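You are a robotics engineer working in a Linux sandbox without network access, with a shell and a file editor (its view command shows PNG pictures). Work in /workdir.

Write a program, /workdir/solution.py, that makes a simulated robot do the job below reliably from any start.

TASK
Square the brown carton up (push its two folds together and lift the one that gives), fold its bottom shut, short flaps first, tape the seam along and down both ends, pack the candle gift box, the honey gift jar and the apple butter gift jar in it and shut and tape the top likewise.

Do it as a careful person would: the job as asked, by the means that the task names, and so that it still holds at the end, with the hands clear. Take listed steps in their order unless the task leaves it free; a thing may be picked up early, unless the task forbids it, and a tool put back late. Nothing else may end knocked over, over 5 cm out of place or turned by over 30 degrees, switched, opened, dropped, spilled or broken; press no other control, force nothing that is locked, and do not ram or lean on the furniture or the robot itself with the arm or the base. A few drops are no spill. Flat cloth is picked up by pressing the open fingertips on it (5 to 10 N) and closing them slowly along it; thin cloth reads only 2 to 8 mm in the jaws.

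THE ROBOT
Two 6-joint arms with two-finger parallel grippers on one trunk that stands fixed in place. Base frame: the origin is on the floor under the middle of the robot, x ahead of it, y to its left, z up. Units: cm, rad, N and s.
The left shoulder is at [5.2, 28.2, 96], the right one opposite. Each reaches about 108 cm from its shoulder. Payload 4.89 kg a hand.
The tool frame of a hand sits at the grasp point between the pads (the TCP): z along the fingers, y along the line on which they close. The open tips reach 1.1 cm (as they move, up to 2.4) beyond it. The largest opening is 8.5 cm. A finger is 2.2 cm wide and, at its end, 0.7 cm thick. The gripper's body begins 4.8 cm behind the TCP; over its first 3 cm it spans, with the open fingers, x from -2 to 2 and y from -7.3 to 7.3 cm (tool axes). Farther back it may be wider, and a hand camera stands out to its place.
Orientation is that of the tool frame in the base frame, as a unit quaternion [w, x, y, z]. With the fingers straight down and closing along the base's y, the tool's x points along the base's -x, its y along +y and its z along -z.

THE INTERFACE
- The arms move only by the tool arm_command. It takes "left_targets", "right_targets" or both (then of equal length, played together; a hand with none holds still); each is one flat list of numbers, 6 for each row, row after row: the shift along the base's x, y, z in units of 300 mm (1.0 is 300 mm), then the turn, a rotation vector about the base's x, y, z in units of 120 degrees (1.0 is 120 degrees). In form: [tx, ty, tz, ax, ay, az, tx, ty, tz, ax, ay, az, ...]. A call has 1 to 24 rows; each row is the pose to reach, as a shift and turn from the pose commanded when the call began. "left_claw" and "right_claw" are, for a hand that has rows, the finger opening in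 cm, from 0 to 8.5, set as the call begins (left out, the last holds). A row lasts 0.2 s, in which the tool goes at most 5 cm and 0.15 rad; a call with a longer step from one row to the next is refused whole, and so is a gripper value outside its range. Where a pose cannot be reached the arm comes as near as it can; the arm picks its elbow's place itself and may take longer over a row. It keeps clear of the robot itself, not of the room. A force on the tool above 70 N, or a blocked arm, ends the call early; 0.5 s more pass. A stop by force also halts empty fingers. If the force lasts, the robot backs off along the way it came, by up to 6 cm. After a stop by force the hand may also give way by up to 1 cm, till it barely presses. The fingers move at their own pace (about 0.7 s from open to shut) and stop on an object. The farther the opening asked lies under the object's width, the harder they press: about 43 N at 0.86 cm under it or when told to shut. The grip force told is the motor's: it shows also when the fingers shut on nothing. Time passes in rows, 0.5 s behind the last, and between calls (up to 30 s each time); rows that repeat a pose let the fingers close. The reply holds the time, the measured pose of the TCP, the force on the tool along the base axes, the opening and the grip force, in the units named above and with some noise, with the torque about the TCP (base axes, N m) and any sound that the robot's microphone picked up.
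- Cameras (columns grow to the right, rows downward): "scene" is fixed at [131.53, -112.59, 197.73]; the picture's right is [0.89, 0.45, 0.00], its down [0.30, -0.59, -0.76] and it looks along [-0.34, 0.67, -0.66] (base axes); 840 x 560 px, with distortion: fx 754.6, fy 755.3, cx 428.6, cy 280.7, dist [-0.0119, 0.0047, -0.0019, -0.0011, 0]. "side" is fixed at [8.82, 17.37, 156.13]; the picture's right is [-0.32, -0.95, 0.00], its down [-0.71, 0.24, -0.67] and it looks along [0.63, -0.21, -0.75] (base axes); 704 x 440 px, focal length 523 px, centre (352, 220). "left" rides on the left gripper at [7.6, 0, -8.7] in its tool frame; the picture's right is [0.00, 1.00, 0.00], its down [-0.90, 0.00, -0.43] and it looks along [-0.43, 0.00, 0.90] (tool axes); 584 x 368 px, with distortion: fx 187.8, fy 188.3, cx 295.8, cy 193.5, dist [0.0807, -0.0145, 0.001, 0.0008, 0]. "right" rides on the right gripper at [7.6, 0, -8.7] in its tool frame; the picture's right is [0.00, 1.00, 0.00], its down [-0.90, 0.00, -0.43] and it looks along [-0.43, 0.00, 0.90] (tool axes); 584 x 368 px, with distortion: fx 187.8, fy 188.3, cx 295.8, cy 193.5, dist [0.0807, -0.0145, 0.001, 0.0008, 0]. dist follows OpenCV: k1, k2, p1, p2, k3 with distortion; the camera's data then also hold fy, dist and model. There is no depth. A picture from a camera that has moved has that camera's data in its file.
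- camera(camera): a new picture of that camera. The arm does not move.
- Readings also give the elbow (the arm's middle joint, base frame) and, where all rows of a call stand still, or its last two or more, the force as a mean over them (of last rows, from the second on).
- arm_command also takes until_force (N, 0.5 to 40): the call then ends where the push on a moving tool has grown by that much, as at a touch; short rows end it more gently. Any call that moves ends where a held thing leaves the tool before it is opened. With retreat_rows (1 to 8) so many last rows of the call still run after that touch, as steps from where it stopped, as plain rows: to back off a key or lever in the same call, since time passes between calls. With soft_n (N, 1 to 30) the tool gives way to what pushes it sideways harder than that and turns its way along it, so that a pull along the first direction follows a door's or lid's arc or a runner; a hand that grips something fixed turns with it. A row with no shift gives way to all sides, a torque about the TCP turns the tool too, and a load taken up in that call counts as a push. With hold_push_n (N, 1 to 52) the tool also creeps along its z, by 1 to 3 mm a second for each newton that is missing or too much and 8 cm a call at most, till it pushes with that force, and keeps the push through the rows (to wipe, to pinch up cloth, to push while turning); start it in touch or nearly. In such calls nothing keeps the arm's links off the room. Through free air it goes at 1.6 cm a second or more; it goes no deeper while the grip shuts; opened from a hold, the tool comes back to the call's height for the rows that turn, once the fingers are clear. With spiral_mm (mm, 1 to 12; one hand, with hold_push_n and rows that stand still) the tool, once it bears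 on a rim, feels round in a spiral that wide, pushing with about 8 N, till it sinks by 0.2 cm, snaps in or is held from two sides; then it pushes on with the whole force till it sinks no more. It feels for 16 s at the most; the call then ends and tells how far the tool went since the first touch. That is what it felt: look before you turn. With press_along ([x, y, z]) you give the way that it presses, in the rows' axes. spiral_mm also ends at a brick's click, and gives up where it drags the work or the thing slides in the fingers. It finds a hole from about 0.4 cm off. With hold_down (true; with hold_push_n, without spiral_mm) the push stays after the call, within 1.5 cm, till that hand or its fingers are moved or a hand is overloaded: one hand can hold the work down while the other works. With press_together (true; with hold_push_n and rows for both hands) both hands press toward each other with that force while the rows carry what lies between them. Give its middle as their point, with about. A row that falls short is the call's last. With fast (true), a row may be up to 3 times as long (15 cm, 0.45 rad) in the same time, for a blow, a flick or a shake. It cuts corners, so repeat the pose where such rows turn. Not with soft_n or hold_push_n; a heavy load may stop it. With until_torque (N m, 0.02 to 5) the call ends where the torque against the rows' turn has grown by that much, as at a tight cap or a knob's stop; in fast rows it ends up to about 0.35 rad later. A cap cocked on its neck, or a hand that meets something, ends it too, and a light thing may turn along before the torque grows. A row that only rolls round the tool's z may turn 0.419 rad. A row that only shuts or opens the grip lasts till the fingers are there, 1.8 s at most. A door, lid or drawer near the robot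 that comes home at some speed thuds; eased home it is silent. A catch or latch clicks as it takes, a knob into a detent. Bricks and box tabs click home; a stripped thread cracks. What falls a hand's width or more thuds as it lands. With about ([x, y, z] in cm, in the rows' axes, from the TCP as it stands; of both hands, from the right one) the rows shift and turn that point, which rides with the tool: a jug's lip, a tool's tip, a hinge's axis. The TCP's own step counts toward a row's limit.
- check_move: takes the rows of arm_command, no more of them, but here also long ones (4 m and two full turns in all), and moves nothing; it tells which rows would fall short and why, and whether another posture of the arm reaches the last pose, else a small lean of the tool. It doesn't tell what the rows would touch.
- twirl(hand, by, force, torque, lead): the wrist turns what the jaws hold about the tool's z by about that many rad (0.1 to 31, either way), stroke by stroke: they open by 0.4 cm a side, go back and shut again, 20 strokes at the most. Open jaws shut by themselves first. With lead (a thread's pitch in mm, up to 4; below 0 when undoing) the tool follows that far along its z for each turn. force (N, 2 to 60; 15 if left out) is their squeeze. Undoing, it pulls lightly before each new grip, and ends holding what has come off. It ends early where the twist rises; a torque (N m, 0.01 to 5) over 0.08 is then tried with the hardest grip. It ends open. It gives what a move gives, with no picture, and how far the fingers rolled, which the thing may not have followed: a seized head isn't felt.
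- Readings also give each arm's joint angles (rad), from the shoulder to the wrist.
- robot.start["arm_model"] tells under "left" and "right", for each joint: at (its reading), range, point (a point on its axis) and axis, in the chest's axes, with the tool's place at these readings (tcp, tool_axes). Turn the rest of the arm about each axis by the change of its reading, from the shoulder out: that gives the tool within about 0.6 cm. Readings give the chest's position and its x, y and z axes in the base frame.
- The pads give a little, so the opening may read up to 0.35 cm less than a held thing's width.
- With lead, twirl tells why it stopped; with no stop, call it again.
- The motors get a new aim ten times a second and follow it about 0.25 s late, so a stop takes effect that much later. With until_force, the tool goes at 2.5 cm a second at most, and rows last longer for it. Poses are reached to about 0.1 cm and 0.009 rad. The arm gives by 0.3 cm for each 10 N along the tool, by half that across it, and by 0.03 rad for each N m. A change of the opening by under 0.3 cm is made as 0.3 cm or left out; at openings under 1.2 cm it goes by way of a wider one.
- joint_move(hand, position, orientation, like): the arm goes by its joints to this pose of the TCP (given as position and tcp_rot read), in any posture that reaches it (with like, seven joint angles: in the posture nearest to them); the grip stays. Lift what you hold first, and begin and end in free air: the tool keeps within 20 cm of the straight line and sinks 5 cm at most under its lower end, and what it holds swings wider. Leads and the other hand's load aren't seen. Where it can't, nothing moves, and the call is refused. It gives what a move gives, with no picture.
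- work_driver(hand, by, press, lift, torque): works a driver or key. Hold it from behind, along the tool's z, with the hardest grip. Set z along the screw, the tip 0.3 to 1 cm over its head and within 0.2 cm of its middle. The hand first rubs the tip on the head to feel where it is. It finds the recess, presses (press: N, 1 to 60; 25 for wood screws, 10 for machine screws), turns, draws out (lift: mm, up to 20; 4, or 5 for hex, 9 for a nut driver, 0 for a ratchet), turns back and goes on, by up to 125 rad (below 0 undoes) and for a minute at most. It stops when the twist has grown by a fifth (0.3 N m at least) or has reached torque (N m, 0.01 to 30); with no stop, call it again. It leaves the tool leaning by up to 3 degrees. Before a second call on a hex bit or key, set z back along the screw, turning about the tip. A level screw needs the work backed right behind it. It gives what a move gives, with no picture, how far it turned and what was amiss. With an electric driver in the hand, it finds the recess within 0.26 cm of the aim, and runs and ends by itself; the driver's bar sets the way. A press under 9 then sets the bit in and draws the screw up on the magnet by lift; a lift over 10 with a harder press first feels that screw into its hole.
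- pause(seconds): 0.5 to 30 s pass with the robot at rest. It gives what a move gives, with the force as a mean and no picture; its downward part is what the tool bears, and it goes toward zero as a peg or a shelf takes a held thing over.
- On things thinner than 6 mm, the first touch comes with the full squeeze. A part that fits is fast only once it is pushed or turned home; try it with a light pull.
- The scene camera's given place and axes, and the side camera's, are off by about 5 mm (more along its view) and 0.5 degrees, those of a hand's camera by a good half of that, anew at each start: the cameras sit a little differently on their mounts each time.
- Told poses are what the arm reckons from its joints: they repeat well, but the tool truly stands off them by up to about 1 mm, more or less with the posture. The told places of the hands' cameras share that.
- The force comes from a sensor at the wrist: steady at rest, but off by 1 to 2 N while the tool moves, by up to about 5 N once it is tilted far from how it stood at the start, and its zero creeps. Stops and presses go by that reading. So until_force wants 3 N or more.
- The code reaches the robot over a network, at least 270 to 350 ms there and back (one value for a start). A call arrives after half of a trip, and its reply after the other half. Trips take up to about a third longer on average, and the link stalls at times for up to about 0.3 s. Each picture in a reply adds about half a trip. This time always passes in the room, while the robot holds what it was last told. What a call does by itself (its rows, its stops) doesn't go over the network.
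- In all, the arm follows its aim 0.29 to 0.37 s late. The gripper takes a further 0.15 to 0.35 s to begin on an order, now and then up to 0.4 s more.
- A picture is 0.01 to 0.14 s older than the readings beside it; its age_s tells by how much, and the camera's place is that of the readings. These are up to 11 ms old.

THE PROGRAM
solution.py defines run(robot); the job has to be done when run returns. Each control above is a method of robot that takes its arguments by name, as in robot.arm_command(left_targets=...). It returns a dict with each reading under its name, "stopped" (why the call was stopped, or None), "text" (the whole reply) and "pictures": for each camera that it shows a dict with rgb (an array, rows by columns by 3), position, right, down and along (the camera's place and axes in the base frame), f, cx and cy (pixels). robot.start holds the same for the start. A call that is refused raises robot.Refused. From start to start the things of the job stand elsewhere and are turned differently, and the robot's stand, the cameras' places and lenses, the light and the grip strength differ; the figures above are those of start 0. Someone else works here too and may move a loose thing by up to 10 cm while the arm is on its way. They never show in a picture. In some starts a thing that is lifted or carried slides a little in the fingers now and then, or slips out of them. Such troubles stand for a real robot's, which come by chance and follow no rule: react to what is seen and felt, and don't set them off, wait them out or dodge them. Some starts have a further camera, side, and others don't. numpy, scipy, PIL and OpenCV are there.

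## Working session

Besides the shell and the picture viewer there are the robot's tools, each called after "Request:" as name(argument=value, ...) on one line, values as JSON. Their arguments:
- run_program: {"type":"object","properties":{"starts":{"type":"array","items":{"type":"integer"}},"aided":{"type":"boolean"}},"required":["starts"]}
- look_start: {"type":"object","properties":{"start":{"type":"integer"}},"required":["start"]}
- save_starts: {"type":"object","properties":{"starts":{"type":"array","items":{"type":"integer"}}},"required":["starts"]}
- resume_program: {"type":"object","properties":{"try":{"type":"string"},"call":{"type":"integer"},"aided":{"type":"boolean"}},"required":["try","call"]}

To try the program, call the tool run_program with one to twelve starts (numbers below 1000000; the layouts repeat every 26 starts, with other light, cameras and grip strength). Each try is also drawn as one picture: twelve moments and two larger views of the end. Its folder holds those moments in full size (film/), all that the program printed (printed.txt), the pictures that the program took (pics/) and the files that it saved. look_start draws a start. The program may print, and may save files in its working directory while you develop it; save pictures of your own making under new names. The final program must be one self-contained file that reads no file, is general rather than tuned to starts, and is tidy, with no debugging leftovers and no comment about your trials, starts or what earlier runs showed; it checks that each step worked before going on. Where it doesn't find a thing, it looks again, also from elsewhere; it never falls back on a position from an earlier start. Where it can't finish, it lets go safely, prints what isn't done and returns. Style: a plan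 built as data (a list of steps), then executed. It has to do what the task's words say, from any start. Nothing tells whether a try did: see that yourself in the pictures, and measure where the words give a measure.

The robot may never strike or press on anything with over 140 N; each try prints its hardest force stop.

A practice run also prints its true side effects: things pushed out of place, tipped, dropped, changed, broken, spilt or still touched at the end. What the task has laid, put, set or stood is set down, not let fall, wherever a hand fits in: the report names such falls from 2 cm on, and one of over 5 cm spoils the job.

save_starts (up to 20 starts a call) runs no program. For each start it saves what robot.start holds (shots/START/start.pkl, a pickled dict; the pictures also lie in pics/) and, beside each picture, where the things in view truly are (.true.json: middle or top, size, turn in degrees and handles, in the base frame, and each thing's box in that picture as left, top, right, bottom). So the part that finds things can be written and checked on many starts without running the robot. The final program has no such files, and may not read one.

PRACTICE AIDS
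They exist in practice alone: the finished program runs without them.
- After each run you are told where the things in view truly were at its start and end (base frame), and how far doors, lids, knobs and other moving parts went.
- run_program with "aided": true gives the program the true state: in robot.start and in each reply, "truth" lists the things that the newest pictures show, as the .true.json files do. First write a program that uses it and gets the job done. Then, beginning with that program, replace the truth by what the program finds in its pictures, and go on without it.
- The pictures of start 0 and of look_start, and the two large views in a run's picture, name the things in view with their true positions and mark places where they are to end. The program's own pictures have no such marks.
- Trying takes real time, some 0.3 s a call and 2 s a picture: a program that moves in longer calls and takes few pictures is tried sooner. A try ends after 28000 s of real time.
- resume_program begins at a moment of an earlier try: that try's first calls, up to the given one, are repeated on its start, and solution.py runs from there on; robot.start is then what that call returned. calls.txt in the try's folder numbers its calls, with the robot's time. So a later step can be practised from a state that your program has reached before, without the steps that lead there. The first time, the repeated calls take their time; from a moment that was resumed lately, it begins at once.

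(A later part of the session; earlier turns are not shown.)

```bash
cd /workdir; cat src/1_base.py src/2_arms.py
```

```text
"""Makes up a flat carton, tapes its bottom, packs three gifts in it and tapes its top.

Lengths are in cm and forces in N. Angles are in degrees, but for joint angles and the size of rows (rad).
"""
import copy
import itertools
import math
import re
from collections import namedtuple
from functools import partial

import cv2
import numpy as np
from scipy.optimize import minimize
from scipy.spatial.transform import Rotation

HANDS = ('left', 'right')
UP = np.array([0.0, 0.0, 1.0])
TABLE = 74.0

# The carton: half its inside length and width, the height of its walls, the length of its flaps, its board.
HALF_LENGTH, HALF_WIDTH, WALL, FLAP, BOARD = 11.0, 7.5, 11.1, 7.5, 0.35
HALF_TUBE = WALL / 2 + FLAP
HALF_FLAT = HALF_LENGTH + HALF_WIDTH + 0.1
END = HALF_LENGTH + BOARD
SIDE = HALF_WIDTH + BOARD


class Trouble(Exception):
    """Something did not work; the step may be tried again."""


class Jammed(Trouble):
    """Flaps have caught on something."""


class Slipped(Trouble):
    """What a hand held has moved in its fingers or left them."""


# ---------------------------------------------------------------- geometry

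Pose = namedtuple('Pose', 'p R')


def vec(*parts):
    return np.array(parts, float)


def norm(v):
    return float(np.linalg.norm(v))


def unit(v):
    return v / norm(v)


def cos(angle):
    return math.cos(math.radians(angle))


def sin(angle):
    return math.sin(math.radians(angle))


def wrap(angle, period=360.0):
    return (angle + period / 2) % period - period / 2


def heading(yaw):
    return vec(cos(yaw), sin(yaw), 0)


def bearing(v):
    return math.degrees(math.atan2(v[1], v[0]))


def cross(a, b):
    return vec(a[1] * b[2] - a[2] * b[1], a[2] * b[0] - a[0] * b[2], a[0] * b[1] - a[1] * b[0])


def spin(axis, angle):
    return Rotation.from_rotvec(axis * math.radians(angle)).as_matrix()


def twist(before, after):
    """The rotation vector that takes one orientation to the other."""
    return Rotation.from_matrix(after @ before.T).as_rotvec()


def frame(z, x):
    """The orientation with this z axis and its x axis as near to x as can be."""
    z = unit(z)
    x = unit(x - z * (x @ z))
    return np.column_stack([x, cross(z, x), z])


def moved(pose, shift):
    return Pose(pose.p + shift, pose.R)


def lifted(poses, height):
    return {hand: moved(pose, UP * height) for hand, pose in poses.items()}


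def ramp(value, low, high):
    return np.clip((value - low) / (high - low), 0, 1)


def climb(score, state, scales, limits, stride, finest):
    """Changes one number of the state at a time, in ever finer strides, for as long as the score grows."""
    best = score(state)
    while stride >= finest:
        before = best
        for index, sign in itertools.product(range(len(state)), (1, -1)):
            while True:
                trial = state.copy()
                trial[index] += sign * stride * scales[index]
                value = score(trial) if limits[index][0] <= trial[index] <= limits[index][1] else -math.inf
                if value <= best + 1e-5:
                    break
                state, best = trial, value
        if best < before + 1e-3:
            stride /= 2
    return state


class Spot:
    """A place on the table with a heading: u runs along it, v to its left."""

    def __init__(self, x, y, yaw=0.0):
        self.p, self.yaw = vec(x, y, TABLE), yaw
        self.u, self.v = heading(yaw), heading(yaw + 90)
        self.axes = np.array([self.u, self.v, UP])

    def at(self, u=0.0, v=0.0, z=0.0):
        return self.p + vec(u, v, z) @ self.axes

    def world(self, points):
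        return self.p + np.asarray(points) @ self.axes

    def local(self, points):
        return (points - self.p) @ self.axes.T

    def step(self, u=0.0, v=0.0, yaw=0.0):
        return Spot(*self.at(u, v)[:2], self.yaw + yaw)

    def toward(self, other, share):
        return Spot(*(self.p + (other.p - self.p) * share)[:2], self.yaw + wrap(other.yaw - self.yaw) * share)

    def near(self, other, distance, angle=180.0):
        return norm(other.p - self.p) <= distance and abs(wrap(other.yaw - self.yaw)) <= angle


# ---------------------------------------------------------------- a model of the arms

SHOULDER = vec(6, -42, 96)
UPPER_ARM, FOREARM, WRIST_ASIDE, WRIST_AHEAD, TOOL = 42.5, 39.2, 13.4, 10.0, 24.2
FINGER_REACH = 109.0
JOINT_RANGE = np.array([[-2.96, 2.96], [-1.65, 1.95], [-1.0, 2.77], [-1.15, 4.76], [0.15, 2.96], [-3.05, 3.05]])
MIRROR = {'right': np.eye(3), 'left': np.diag([1.0, -1.0, 1.0])}
EYE = vec(7.6, 0, -8.7)
ARM_BALLS = 18
HAND_BALLS = np.array([(0, 0, -25.7, 4.5), (0, 0, -20, 4.3), (0, 0, -15, 4.0), (0, 0, -11, 4.0), (7.8, 0, -9.5, 2.6),
                       (-4, 0, -10, 2.6), (0, 4.5, -5.5, 2.6), (0, -4.5, -5.5, 2.6), (0, 3, 0, 2.0), (0, -3, 0, 2.0)])


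def tip_reach(opening):
    """How far the fingertips stand beyond the TCP."""
    return float(np.interp(opening, [0, 3, 5, 7, 8.5], [2.4, 2.3, 2.05, 1.6, 1.1]))


def touching(point, normal, R, opening):
    """The pose in which the fingertips just touch a surface at this point."""
    facing = R.T @ normal
    clear = 1.1 * abs(facing[0]) + (opening / 2 + 0.7) * abs(facing[1])
    return Pose(point - R[:, 2] * tip_reach(opening) + normal * clear, R)


def joints(hand, pose):
    """The joint angles for a pose (the left arm as the right one's mirror image) and the room left, in cm."""
    mirror = MIRROR[hand]
    x, z = mirror @ pose.R[:, 0], mirror @ pose.R[:, 2]
    wrist = mirror @ pose.p - TOOL * z - SHOULDER
    pan = math.atan2(wrist[1], wrist[0]) - math.asin(min(1.0, WRIST_ASIDE / math.hypot(wrist[0], wrist[1])))
    ahead, beside = vec(math.cos(pan), math.sin(pan), 0), vec(-math.sin(pan), math.cos(pan), 0)
    pitch = math.atan2(-(z @ ahead), -z[2])
    link = ahead * math.cos(pitch) - UP * math.sin(pitch)
    out, high = (wrist - WRIST_AHEAD * link) @ ahead, wrist[2] - WRIST_AHEAD * link[2]
    span = math.hypot(out, high)
    elbow = math.acos(max(-1.0, min(1.0, (span ** 2 - UPPER_ARM ** 2 - FOREARM ** 2) / (2 * UPPER_ARM * FOREARM))))
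    lift = math.atan2(out, high) - math.atan2(FOREARM * math.sin(elbow), UPPER_ARM + FOREARM * math.cos(elbow))
    q = vec(pan, lift, elbow, (lift + elbow - pitch + 1.33) % math.tau - 1.33,
            math.acos(max(-1.0, min(1.0, z @ beside))), math.atan2(cross(x, link) @ z, -link @ x))
    to_limit = min((q - JOINT_RANGE[:, 0]).min(), (JOINT_RANGE[:, 1] - q).min())
    return q, min(UPPER_ARM + FOREARM - span, 25 * to_limit)


def room(hand, *poses):
    return min(joints(hand, pose)[1] for pose in poses)


def body(hand, q, load=()):
    """The tool's pose at these joint angles, and balls (x, y, z, radius) that cover the arm, hand and load."""
    ahead, beside = vec(math.cos(q[0]), math.sin(q[0]), 0), vec(-math.sin(q[0]), math.cos(q[0]), 0)
    pitch = q[1] + q[2] - q[3]
    link = ahead * math.cos(pitch) - UP * math.sin(pitch)
    elbow = SHOULDER + UPPER_ARM * (ahead * math.sin(q[1]) + UP * math.cos(q[1]))
    wrist = elbow + FOREARM * (ahead * math.sin(q[1] + q[2]) + UP * math.cos(q[1] + q[2]))
    z = beside * math.cos(q[4]) - math.sin(q[4]) * (ahead * math.sin(pitch) + UP * math.cos(pitch))
    x = -link * math.cos(q[5]) - cross(z, link) * math.sin(q[5])
    mirror = MIRROR[hand]
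    pose = Pose(mirror @ (wrist + WRIST_AHEAD * link + WRIST_ASIDE * beside + TOOL * z), frame(mirror @ z, mirror @ x))
    arm = [(*(SHOULDER + (elbow - SHOULDER) * k + 13.8 * beside), 6.2) for k in (0, 0.25, 0.5, 0.75, 1.0)]
    arm += [(*point, 6.2) for point in (SHOULDER, elbow, elbow + 6 * beside)]
    arm += [(*(elbow + (wrist - elbow) * k + 0.7 * beside), 4.5) for k in (0.2, 0.36, 0.52, 0.68, 0.84)]
    arm += [(*(wrist + k * beside), 4.5) for k in (-1.5, 4, 9)]
    arm += [(*(wrist + WRIST_ASIDE * beside + k * link), 4.5) for k in (-1.5, 4)]
    arm, tool = np.array(arm), np.array([*HAND_BALLS, *load])
    arm[:, :3] = arm[:, :3] @ mirror
    tool[:, :3] = pose.p + tool[:, :3] @ pose.R.T
    return pose, np.vstack([arm, tool])


def arm_gap(one, other):
    """The room between two arms' balls, beyond what the robot keeps free by itself."""
    distance = np.linalg.norm(one[:, None, :3] - other[None, :, :3], axis=2)
    return float((distance - one[:, None, 3] - other[None, :, 3]).min()) - 3.0


def within_reach(hand, pose):
    """The pose, drawn in toward the shoulder as far as is needed to reach it."""
    inward = unit((MIRROR[hand] @ SHOULDER - pose.p) * vec(1, 1, 0))
    for distance in range(0, 40, 2):
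        if joints(hand, moved(pose, inward * distance))[0][2] > 0.35:
            break
    return moved(pose, inward * distance)


def outward(hand, point):
    """The level direction in which this arm points when it reaches for the point."""
    offset = MIRROR[hand] @ point - SHOULDER
    return MIRROR[hand] @ heading(bearing(offset) - math.degrees(math.asin(min(1.0, WRIST_ASIDE / norm(offset[:2])))))


def swept(hand, pose, shift):
    """The pose, shifted over the table and turned along with the arm, so that the wrist need not roll."""
    turn = bearing(outward(hand, pose.p + shift)) - bearing(outward(hand, pose.p))
    return Pose(pose.p + shift, spin(UP, turn) @ pose.R)


def leaning(direction, tilt):
    """Fingers down but tilted toward a direction, with the camera on the opposite side."""
    return frame(direction * sin(tilt) - UP * cos(tilt), -direction * cos(tilt) - UP * sin(tilt))


def camera_over(R):
    """The same fingers with the camera on the other side."""
    return R @ np.diag([-1.0, -1.0, 1.0])


def aside(hand, turn=0.0):
    """Where a hand waits that has nothing to do: before its shoulder, or turned outward from there."""
    place = SHOULDER + 49 * heading(-turn) + UP * 12
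    return Pose(MIRROR[hand] @ place, leaning(MIRROR[hand] @ heading(-turn), 0))


def overlook(hand, point, distance, short=0.0):
    """A pose from which the hand's camera, aimed this far short of a point, sees it from above, past the fingers."""
    point = point - short * outward(hand, point)
    direction = outward(hand, point)
    for tilt in range(0, 51, 5):
        R = leaning(direction, tilt)
        pose = Pose(point - (R[:, 2] - 0.1 * R[:, 0]) * distance - R @ EYE, R)
        if room(hand, pose) > 2:
            break
    return within_reach(hand, pose)


# ---------------------------------------------------------------- moving the arms

def between(start, goal, count):
    turn = twist(start.R, goal.R)
    return [Pose(start.p + (goal.p - start.p) * k / count, Rotation.from_rotvec(turn * k / count).as_matrix() @ start.R)
            for k in range(1, count + 1)]


def rows_needed(start, goal, step, turn):
    return max(1, math.ceil(max(norm(goal.p - start.p) / step, norm(twist(start.R, goal.R)) / turn) - 1e-6))


class Arms:
    """Both arms, with the poses that they were last told to take."""

    def __init__(self, robot, bench):
        self.robot, self.bench, self.reply = robot, bench, robot.start
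        self.aim = {hand: self.pose(hand) for hand in HANDS}
        self.held, self.load = dict.fromkeys(HANDS), dict.fromkeys(HANDS, ())
        self.heard, self.lost = '', {}

    def pose(self, hand):
        w, x, y, z = self.reply[hand + '_tcp_rot']
        return Pose(vec(*self.reply[hand + '_position']), Rotation.from_quat([x, y, z, w]).as_matrix())

    def force(self, hand):
        return vec(*self.reply[hand + '_contact_force'])

    def opening(self, hand):
        return self.reply[hand + '_grip_width']

    def holds(self, hand):
        return self.opening(hand) > 1.2 and self.reply[hand + '_grip_force'] > 3

    def take_reply(self, reply):
        self.reply = reply
        self.heard += ' '.join(re.findall(r'heard:.*', reply['text']))
        for hand in HANDS:
            if self.held[hand] and not self.holds(hand):
                kind = self.held[hand]
                self.lose(hand, kind)
                raise Slipped(f'the {kind.name} has slipped from the {hand} hand')

    def lose(self, hand, kind):
        """Keeps which hand lost a thing and where, until it is taken again."""
        self.held[hand], self.load[hand] = None, ()
        self.lost[kind.name] = hand, Spot(*self.pose(hand).p[:2]).p

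    def wait(self, seconds):
        self.take_reply(self.robot.pause(seconds=seconds))

    def play(self, paths, claws=None, until=None):
        """Plays rows of poses, as many for each hand. Tells whether a touch of `until` newtons ended them."""
        count, done = len(next(iter(paths.values()))), 0
        extras = {hand + '_claw': float(opening) for hand, opening in (claws or {}).items()}
        while done < count:
            call = dict(extras, until_force=until) if until else dict(extras)
            for hand, path in paths.items():
                start = self.aim[hand]
                call[hand + '_targets'] = [float(x) for pose in path[done:done + 24]
                                           for x in (*(pose.p - start.p) / 30, *twist(start.R, pose.R) * 3 / math.tau)]
            try:
                reply = self.robot.arm_command(**call)
            except self.robot.Refused as refusal:
                raise Trouble(f'a move was refused: {refusal}')
            self.reply, extras = reply, {}
            stopped, short = reply['stopped'], 'out of reach' in reply['text']
            self.aim.update({hand: path[done:done + 24][-1] for hand, path in paths.items()})
            self.aim.update({hand: self.pose(hand) for hand in (HANDS if stopped else paths if short else ())})
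            self.take_reply(reply)
            if stopped and until and 'force on the tool changed' in stopped:
                return True
            if stopped and 'left the tool' not in stopped:
                raise Trouble(f'an arm was stopped: {stopped}')
            if stopped:
                done += max(int(re.search(r'row (\d+)', stopped)[1]) - 1, 0)
            else:
                done += 24
                if short and any(norm(self.aim[hand].p - path[:done][-1].p) > 0.7 for hand, path in paths.items()):
                    raise Trouble('a pose was out of reach')
        return False

    def move(self, *stations, step=3.0, turn=0.12, claws=None, until=None):
        """Goes straight through stations, each with a pose for one hand or both; gently with a thing in hand."""
        last = {hand: self.aim[hand] for hand in stations[0]}
        paths = {hand: [] for hand in last}
        if any(self.held[hand] for hand in last):
            step, turn = min(step, 1.5), min(turn, 0.06)
        for station in stations:
            count = max(rows_needed(last[hand], station[hand], step, turn) for hand in last)
            for hand in last:
                paths[hand] += between(last[hand], station[hand], count)
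            last = station
        return self.play(paths, claws, until)

    def shift(self, hand, by, **options):
        return self.move({hand: moved(self.aim[hand], by)}, **options)

    def feel(self, hand, by, force=4.0):
        """Goes slowly until the hand touches something, and tells where that was."""
        if not self.shift(hand, by, step=0.3, until=force):
            raise Trouble(f'the {hand} hand did not meet what it felt for')
        return self.aim[hand].p

    def approach(self, *stations):
        """Goes where nothing should be in the way, and stops if something is."""
        if self.move(*stations, step=0.5, turn=0.04, until=7.0):
            raise Trouble('a hand met something on its way')

    def grip(self, hand, kind, opening, width, load):
        """Shuts the fingers on a thing of this width; the load is given as balls in the tool's frame."""
        self.play({hand: [self.aim[hand]] * 4}, {hand: opening})
        if not self.holds(hand) or abs(self.opening(hand) - width) > 0.7:
            self.lose(hand, kind)
            self.release(hand, 8.5)
            raise Trouble(f'the {hand} hand did not get hold of the {kind.name}')
        self.held[hand], self.load[hand] = kind, load
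        self.lost.pop(kind.name, None)
        self.bench.note(kind.name, None)

    def release(self, hand, opening):
        self.held[hand], self.load[hand] = None, ()
        self.play({hand: [self.aim[hand]] * 3}, {hand: opening})

    def headroom(self, hand, pose):
        return self.bench.headroom(body(hand, joints(hand, pose)[0], self.load[hand])[1])

    def raised(self, hand, pose):
        """The pose, as much higher as is needed to keep the arm off what is on the table."""
        choices = [pose, *(within_reach(hand, moved(pose, UP * height)) for height in range(3, 31, 3))]
        return next((choice for choice in choices if self.headroom(hand, choice) > 0), choices[-1])

    def lift(self, hand, height):
        """Lifts what a hand has just taken by this much, or as far as is needed to clear what stands next to it."""
        self.move({hand: self.raised(hand, moved(self.aim[hand], UP * height))}, step=1.5)

    def back_off(self, hand):
        """Lifts a hand clear of whatever it was at."""
        pose = self.aim[hand]
        if self.held[hand] and self.headroom(hand, pose) > 1.5:
            return
        if pose.p[2] < TABLE + 32:
            self.move({hand: within_reach(hand, moved(pose, UP * min(TABLE + 32 - pose.p[2], 12)))}, step=1.5)

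    def swing(self, hand, goal, opening, turn=0.12):
        """Goes by the joints, which turns the wrist whichever way its limits allow."""
        start, end = joints(hand, self.aim[hand])[0], joints(hand, goal)[0]
        self.move(*({hand: body(hand, q)[0]} for q in np.linspace(start, end, 12)[1:-1]), {hand: goal},
                  turn=turn, claws={hand: opening})

    def route(self, goals, level, order):
        """Joint angles, row by row, that lead to the goals by way of the given height."""
        now = {hand: joints(hand, self.aim[hand])[0] for hand in HANDS}
        legs = {}
        for hand, goal in goals.items():
            high = [within_reach(hand, moved(pose, UP * (level - pose.p[2]))) if pose.p[2] < level else pose
                    for pose in (self.aim[hand], goal)]
            legs[hand] = [joints(hand, pose)[0] for pose in (*high, goal)]
        steps = [(0, HANDS)] + [(1, hands) for hands in order] + [(2, HANDS)]
        rows = []
        for leg, hands in steps:
            target = {hand: legs[hand][leg] if hand in hands and hand in goals else now[hand] for hand in HANDS}
            change = {hand: target[hand] - now[hand] for hand in HANDS}
            count = math.ceil(max(np.abs(change[hand] * (3, 2.5, 1.5, 1, 1, 0.8)).max() for hand in HANDS) / 0.1)
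            rows += [{hand: now[hand] + change[hand] * k / count for hand in HANDS} for k in range(1, count + 1)]
            now = target
        return rows

    def clearance(self, row, hands):
        """The room between the arms, and between those of these hands and what is on the table."""
        balls = {hand: body(hand, row[hand], self.load[hand])[1] for hand in HANDS}
        return vec(arm_gap(*balls.values()), min(self.bench.headroom(balls[hand]) for hand in hands))

    def free_route(self, goals):
        """The lowest route that leaves enough room, or failing that the roomiest; None if even that is too tight."""
        first, last = (self.clearance({hand: joints(hand, poses.get(hand, self.aim[hand]))[0] for hand in HANDS}, goals)
                       for poses in ({}, goals))
        if last[0] < -1.5:
            return None
        wanted = np.minimum(np.minimum(first, last) - 0.3, 3.0)
        orders = [[HANDS], [['left'], ['right']], [['right'], ['left']]] if len(goals) == 2 else [[HANDS]]
        best = -math.inf, None
        for level, order in itertools.product((0, 14, 22, 30, 38, 46), orders):
            rows = self.route(goals, TABLE + level, order)
            clear = np.min([last, *(self.clearance(row, goals) for row in rows[::2])], axis=0)
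            if (clear >= wanted).all():
                return rows
            best = max(best, ((clear - np.minimum(wanted, 0)).min(), rows), key=lambda choice: choice[0])
        return best[1] if best[0] > -1 else None

    def travel(self, goals, claws=None):
        """Takes one hand or both to poses in free air, round the other arm and over what is on the table."""
        if min(room(hand, goal) for hand, goal in goals.items()) < 0:
            raise Trouble('a pose is out of reach')
        for goals in (goals, *({hand: goals.get(hand, aside(hand, turn)) for hand in HANDS} for turn in (0, 40))):
            rows = self.free_route(goals)
            if rows is not None:
                break
        else:
            raise Trouble('there is no free way for the arms')
        self.move(*({hand: body(hand, row[hand])[0] for hand in goals} for row in rows[:-1]), goals, goals,
                  step=4.5, turn=0.14, claws=claws)
        self.aim.update({hand: self.pose(hand) for hand in goals})
```

```bash
cd /workdir; cat src/4_bench.py src/5_eyes.py src/9_plan.py
```

```text
# ---------------------------------------------------------------- the table and what stands on it

def disc(radius):
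    return cv2.getStructuringElement(cv2.MORPH_ELLIPSE, (2 * round(radius) + 1,) * 2)


def depth_inside(mask):
    return cv2.distanceTransform(mask.astype(np.uint8), cv2.DIST_L2, 5)


class Bench:
    """A map of the table in cells of 1 cm, with the height of everything known to stand on it."""
    CORNER = vec(-40, -160)
    CELLS = np.dstack([*np.meshgrid(np.arange(230), np.arange(290)), np.zeros((290, 230))]) + (*CORNER, TABLE)
    NEAR = np.linalg.norm(CELLS[..., :2], axis=2) < 140
    TALL = 28.0

    def __init__(self):
        self.top = self.plain = np.zeros(self.CELLS.shape[:2], bool)
        self.inset = self.bare = np.zeros(self.top.shape, np.float32)
        self.ground = np.zeros(self.top.shape, np.float32)
        self.things, self.roofs = {}, {}

    def read(self, layer, points):
        cells = np.clip(np.round(points[..., :2] - self.CORNER), 0, vec(*layer.shape[::-1]) - 1).astype(int)
        return layer[cells[..., 1], cells[..., 0]]

    def footprint(self, points):
        mask = np.zeros(self.top.shape, np.uint8)
        cv2.fillConvexPoly(mask, cv2.convexHull(np.round(points[:, :2] - self.CORNER).astype(np.int32)), 1)
        return mask.astype(bool)

    def find_top(self, views):
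        """Takes the outline of the table from the large stretches of its colour."""
        def votes(colour):
            return sum(view.trust * view.sample(view.colours[colour], self.CELLS) for view in views)

        self.bare = votes('table')
        seen = (self.bare > np.maximum(0.25, 0.6 * (votes('card') + votes('red')))).astype(np.uint8)
        _, labels, stats, _ = cv2.connectedComponentsWithStats(cv2.morphologyEx(seen, cv2.MORPH_OPEN, disc(3)))
        large = 1 + np.flatnonzero(stats[1:, cv2.CC_STAT_AREA] > 700)
        if not len(large):
            raise Trouble('the table is not in sight')
        self.top = self.footprint(self.CELLS[np.isin(labels, large)])
        self.inset = depth_inside(self.top) - depth_inside(~self.top)
        self.plain = self.inset > 1

    def slope_over(self, points):
        """The heights of an unknown thing that covers these points: it rises steeply from its edge before the robot."""
        corners = cv2.approxPolyDP(cv2.convexHull(points[:, :2].astype(np.float32)), 1.5, True)[:, 0]
        inward = (np.roll(corners, -1, axis=0) - corners) @ np.array([[0, 1], [-1, 0]])
        front = np.argmax(np.linalg.norm(inward, axis=1) * ((inward * corners).sum(axis=1) > 0))
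        depth = (self.CELLS[..., :2] - corners[front]) @ unit(inward[front])
        return np.where(self.footprint(points), np.maximum(2 + 2 * depth, 2), -40)

    def find_obstacles(self):
        """Whatever hides the table and is none of the job's things counts as tall, and so does all behind the table."""
        hidden = (self.inset > 1) & (self.bare < 0.25)
        for points in self.things.values():
            hidden &= depth_inside(~self.footprint(points)) > 4
        count, labels = cv2.connectedComponents(cv2.morphologyEx(hidden.astype(np.uint8), cv2.MORPH_OPEN, disc(2)))
        behind = np.any([self.read(self.top, self.CELLS * share) for share in np.linspace(0.3, 1, 36)], axis=0)
        behind = cv2.morphologyEx((behind & (self.inset <= 1)).astype(np.uint8), cv2.MORPH_OPEN, disc(3)) > 0
        slopes = [self.slope_over(self.CELLS[labels == label]) for label in range(1, count)]
        slopes.append(np.where(behind, 2 + 2 * depth_inside(behind), -40))
        self.ground = np.minimum(np.max(slopes, axis=0), self.TALL)
        self.plain = (self.inset > 1) & (depth_inside(labels == 0) > 1)
        self.roofs = {}

    def note(self, name, points):
        """Keeps where a thing is, by points that span it; with no points, forgets it."""
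        self.things.pop(name, None)
        if points is not None:
            self.things[name] = points
        self.roofs = {}

    def heights(self, without=()):
        table = (self.inset > -3) & ('table' not in without)
        heights = np.where(table, np.maximum(self.ground, 0), self.ground).astype(np.float32)
        for name, points in self.things.items():
            if name not in without:
                heights[self.footprint(points)] = points[:, 2].max() - TABLE
        return heights

    def headroom(self, balls, without=()):
        """The least room between these balls and anything under or beside them."""
        if without not in self.roofs:
            heights = self.heights(without)
            self.roofs[without] = np.array([cv2.dilate(heights, disc(radius)) for radius in range(0, 13, 2)])
        radii = np.arange(0, 13, 2)[:, None]
        roofs = np.array([self.read(roof, balls) for roof in self.roofs[without]])
        above = balls[:, 2] - TABLE - roofs
        distance = np.hypot(np.maximum(radii - 1, 0), np.maximum(above, 0)) + np.minimum(above, 0) * (radii == 0)
        return float((distance.min(axis=0) - balls[:, 3]).min())


# ---------------------------------------------------------------- finding the things

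GOODS = (CANDLES, HONEY, APPLE_BUTTER)
# From how high, and from how far short of each quarter of the table, it is surveyed.
SURVEYS = ((46, 15), (50, 28), (36, 10))


def printed_end(views, spot):
    """The flat carton's spot, heading for the end with the printed wall: that is the fold which can rise."""
    grid = np.dstack([*np.meshgrid(np.arange(2, 14, 0.15), np.arange(-4.5, 4.5, 0.15)), np.full((60, 80), 1.2)])

    def roughness(way):
        total = 0.0
        for view in views:
            light, card = (view.sample(view.colours[name], way.world(grid)) for name in ('light', 'card'))
            shown = cv2.erode(cv2.blur(card, (9, 9)), disc(4)) > 0.6
            detail = np.abs(light - cv2.blur(light, (9, 9))) / (light + 10)
            total += float(detail[shown].sum()) / max(shown.sum(), 1000)
        return total

    return max((spot, spot.step(yaw=180)), key=roughness)


def lid_end(views, kind, spot):
    """A lying jar's spot, heading for its lid, which is darker than honey and lighter than apple butter."""
    band = [[(u, JAR_RADIUS * sin(a), JAR_RADIUS * (1 + cos(a))) for a in range(-50, 51, 10)]
            for u in np.arange(1.9, 3, 0.2)]

    def light(way):
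        lights = np.array([view.sample(view.colours['light'], way.world(band)) for view in views])
        votes = np.array([view.sample(view.evidence(kind.shape()[0].look), way.world(band)) for view in views])
        return np.percentile(lights[votes >= min(votes.max(), 0.5)], 35)

    return (min if kind is HONEY else max)((spot, spot.step(yaw=180)), key=light)


class Eyes:
    """Finds the things in pictures and keeps where they are."""

    def __init__(self, robot, arms, bench):
        self.robot, self.arms, self.bench = robot, arms, bench
        self.fixed = [camera for camera in robot.start['pictures'] if camera not in HANDS]
        self.known, self.views = {}, []

    def take(self, *cameras):
        return [View(self.robot.camera(camera=camera)['pictures'][camera], self.bench, 1.0 if camera in HANDS else 0.3)
                for camera in cameras]

    def look_over(self, hand, place, height):
        """Pictures of a place from two points above it."""
        poses = overlook(hand, place, height + 8, 12), overlook(hand, place, height)
        return [view for pose in poses for view in self.look_from({hand: pose})]

    def look_from(self, goals):
        """Pictures by the hands from these poses, one after the other if the arms would be in each other's way."""
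        goals = {hand: self.arms.raised(hand, pose) for hand, pose in goals.items()}
        if len(goals) > 1 and self.arms.free_route(goals) is None:
            return [view for hand, pose in goals.items() for view in self.look_from({hand: pose})]
        self.arms.travel(goals, dict.fromkeys(goals, 8.5))
        return self.take(*goals)

    def only_for(self, name, views):
        """The views without the other things, whose colours could be taken for those of a small thing."""
        others = [points for other, points in self.bench.things.items() if other != name]
        return views if name == 'carton' else [view.blanked(others) for view in views]

    def keep(self, match):
        self.known[match.kind.name] = match
        self.bench.note(match.kind.name, extent(match))

    def expect(self, kind, spot, extras=None):
        """Notes where a thing should be now that it has been handled."""
        self.keep(Match(kind, spot, kind.extras if extras is None else extras, 0.0, False))

    def spot(self, kind):
        return self.known[kind.name].spot

    def astray(self, kind):
        """Whether a thing has been in a hand since it was last seen on the table."""
        return kind.name not in self.bench.things

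    def survey(self, height, short):
        """Pictures of the whole table: of each quarter by a free hand, and by the fixed cameras."""
        cells = Bench.CELLS[self.bench.top & Bench.NEAR]
        along = np.linalg.svd(cells - cells.mean(axis=0), full_matrices=False)[2][0]
        quarters = [part.mean(axis=0) for part in np.array_split(cells[np.argsort(cells @ along * along[1])], 4)]
        views = []
        for right, left in ((0, 2), (1, 3)):
            views += self.look_from({hand: overlook(hand, quarters[index], height, short)
                                     for hand, index in (('left', left), ('right', right)) if not self.arms.held[hand]})
        return views + self.take(*self.fixed)

    def searches(self, views, kinds):
        """The best fit for each form of a thing, wherever no other thing is known to be."""
        name, free = kinds[0].name, Bench.NEAR.copy()
        for other, points in self.bench.things.items():
            if other != name:
                free &= depth_inside(~self.bench.footprint(points)) > 1.5
        yaw = self.known[name].spot.yaw if name in self.known else 0.0
        return [search(views, kind, free, yaw) for kind in kinds]

    def seek(self, views, *kinds):
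        """Looks for a thing anywhere in the views, and tells whether it is found."""
        match = best_of(self.searches(self.only_for(kinds[0].name, views), kinds))
        if match.sound:
            self.keep(match)
        return match.sound

    def hunt(self, *kinds):
        """Finds a thing that is not where it was: over the place where a hand lost it, or else by surveys."""
        name = kinds[0].name
        lost = self.arms.lost.get(name)
        if lost and self.seek(self.look_over(*lost, 42) + self.take(*self.fixed), *kinds):
            return
        if not any(self.seek(self.survey(*survey), *kinds) for survey in SURVEYS):
            raise Trouble(f'the {name} is not to be found')

    def take_stock(self):
        """Maps the table and finds all that the job needs."""
        views = self.take(*HANDS, *self.fixed)
        self.bench.find_top(views)
        self.bench.find_obstacles()
        for survey in SURVEYS:
            views += self.survey(*survey)
            self.bench.find_top(views)
            missing = [kind.name for kind in (FLAT, GUN, *GOODS) if not self.seek(views, kind)]
            if not missing:
                self.bench.find_obstacles()
                self.expect(FLAT, printed_end(views, self.spot(FLAT)))
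                return
        raise Trouble('not found: ' + ', '.join(missing))

    def sees_tape(self, spot, top):
        """Whether the last look from both ends shows a strip, unlike the card beside it, along and down both."""
        def contrast(view, track):
            grid = spot.world([[(u, v, z) for v in (-1, 0, 1, -5.5, -4.5, -3.5, 3.5, 4.5, 5.5)] for u, z in track])
            layers = view.sample(view.colours['blueness'], grid), np.log(view.sample(view.colours['light'], grid) + 1)
            return sum(np.abs(np.median(layer[:, :3], axis=1) - np.median(layer[:, 3:], axis=1)) for layer in layers)

        seam = np.max([contrast(view, [(u, top) for u in range(-10, 11, 2)]) for view in self.views], axis=0)
        tabs = [contrast(view, [(side * END, top - down) for down in (1.5, 2.5, 3.5)])
                for view, side in zip(self.views, (-1, 1))]
        return min(seam.min(), np.min(tabs)) > 0.15

    def inspect(self, look, *kinds, tolerance=3.0):
        """Sees a thing in the near views that `look` takes of its last known place, and follows it if it has moved."""
        for _ in range(4):
            before = self.known[kinds[0].name]
            views = self.views = self.only_for(kinds[0].name, look(before))
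            match = best_of([fit(views, kind, before.spot, before.extras if kind is before.kind else None)
                             for kind in kinds])
            if match.kind is not kinds[0]:
                match = best_of([match, *self.searches(views, kinds)])
            if match.sound:
                self.keep(match)
                if match.spot.near(before.spot, tolerance, 12) and match.kind is before.kind:
                    return match
            elif not self.seek(views + self.take(*self.fixed), *kinds):
                self.hunt(*kinds)
        raise Trouble(f'the {kinds[0].name} is not to be seen as it should be')

    def inspect_from(self, hand, pose, kind):
        return self.inspect(lambda _: self.look_from({hand: pose}), kind).spot


# ---------------------------------------------------------------- the job

Step = namedtuple('Step', 'what do')
TRIES = 5


class Job:
    def __init__(self, robot):
        self.bench = Bench()
        self.arms = Arms(robot, self.bench)
        self.eyes = Eyes(robot, self.arms, self.bench)
        self.planner = Planner(self.eyes, self.bench)
        self.carton = Carton(self.arms, self.eyes, self.planner)
        self.gifts = Gifts(self.arms, self.eyes, self.planner, self.carton)
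        self.gun = TapeGun(self.arms, self.eyes, self.planner)
        self.rake = Rake(self.arms, self.eyes, self.planner, self.gifts, self.gun)
        self.taper = Taper(self.arms, self.eyes, self.carton, self.gun)

    def plan(self):
        carton, gifts, taper = self.carton, self.gifts, self.taper
        return [Step('find the things', self.eyes.take_stock),
                Step('choose where to work', self.planner.choose),
                Step('clear the way', gifts.clear_the_way),
                Step('bring the tape gun within reach', self.rake.fetch),
                Step('square the carton', carton.square),
                Step('turn it bottom up', partial(carton.turn, TUBE, BOTTOM_UP, (SIDE, HALF_TUBE))),
                Step('fold the short bottom flaps', partial(carton.fold_short_flaps, BOTTOM_UP, BOTTOM_HINGE)),
                Step('fold the long bottom flaps', partial(carton.fold_long_flaps, BOTTOM_UP, BOTTOM_HINGE, 0)),
                Step('tape the bottom', partial(taper.tape, BOTTOM_UP, BOTTOM_HINGE)),
                Step('lay the carton on its side', partial(carton.turn, BOTTOM_UP, LYING, (HALF_TUBE, SIDE))),
                Step('stand it on its bottom', partial(carton.turn, LYING, UPRIGHT, (SIDE, 6.3))),
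                Step('spread the long top flaps', carton.spread_flaps),
                *(Step(f'pack the {kind.name}', partial(gifts.pack, kind)) for kind in GOODS),
                Step('fold the short top flaps', partial(carton.fold_short_flaps, UPRIGHT, TOP_HINGE)),
                Step('fold the long top flaps', partial(carton.fold_long_flaps, UPRIGHT, TOP_HINGE, -55)),
                Step('tape the top', partial(taper.tape, UPRIGHT, TOP_HINGE)),
                Step('leave the tape gun in order', self.gun.tidy),
                Step('take the hands away', partial(self.arms.travel, {hand: aside(hand) for hand in HANDS}))]

    def let_go(self):
        """Gets the hands clear, and sets down whatever they hold."""
        actions = [partial(self.arms.back_off, hand) for hand in HANDS] + [self.gun.put_back, self.gifts.put_down_held]
        for action in actions:
            try:
                action()
            except Trouble as trouble:
                print(f'letting go: {trouble}')

    def attempt(self, step):
        for _ in range(TRIES):
            try:
                step.do()
                return True
            except Trouble as trouble:
                print(f'{step.what}: {trouble}')
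                self.let_go()
        return False


def run(robot):
    job = Job(robot)
    plan = job.plan()
    for index, step in enumerate(plan):
        if not job.attempt(step):
            print('Not done: ' + '; '.join(left.what for left in plan[index:]))
            return
    print('The carton is packed and taped.')
```

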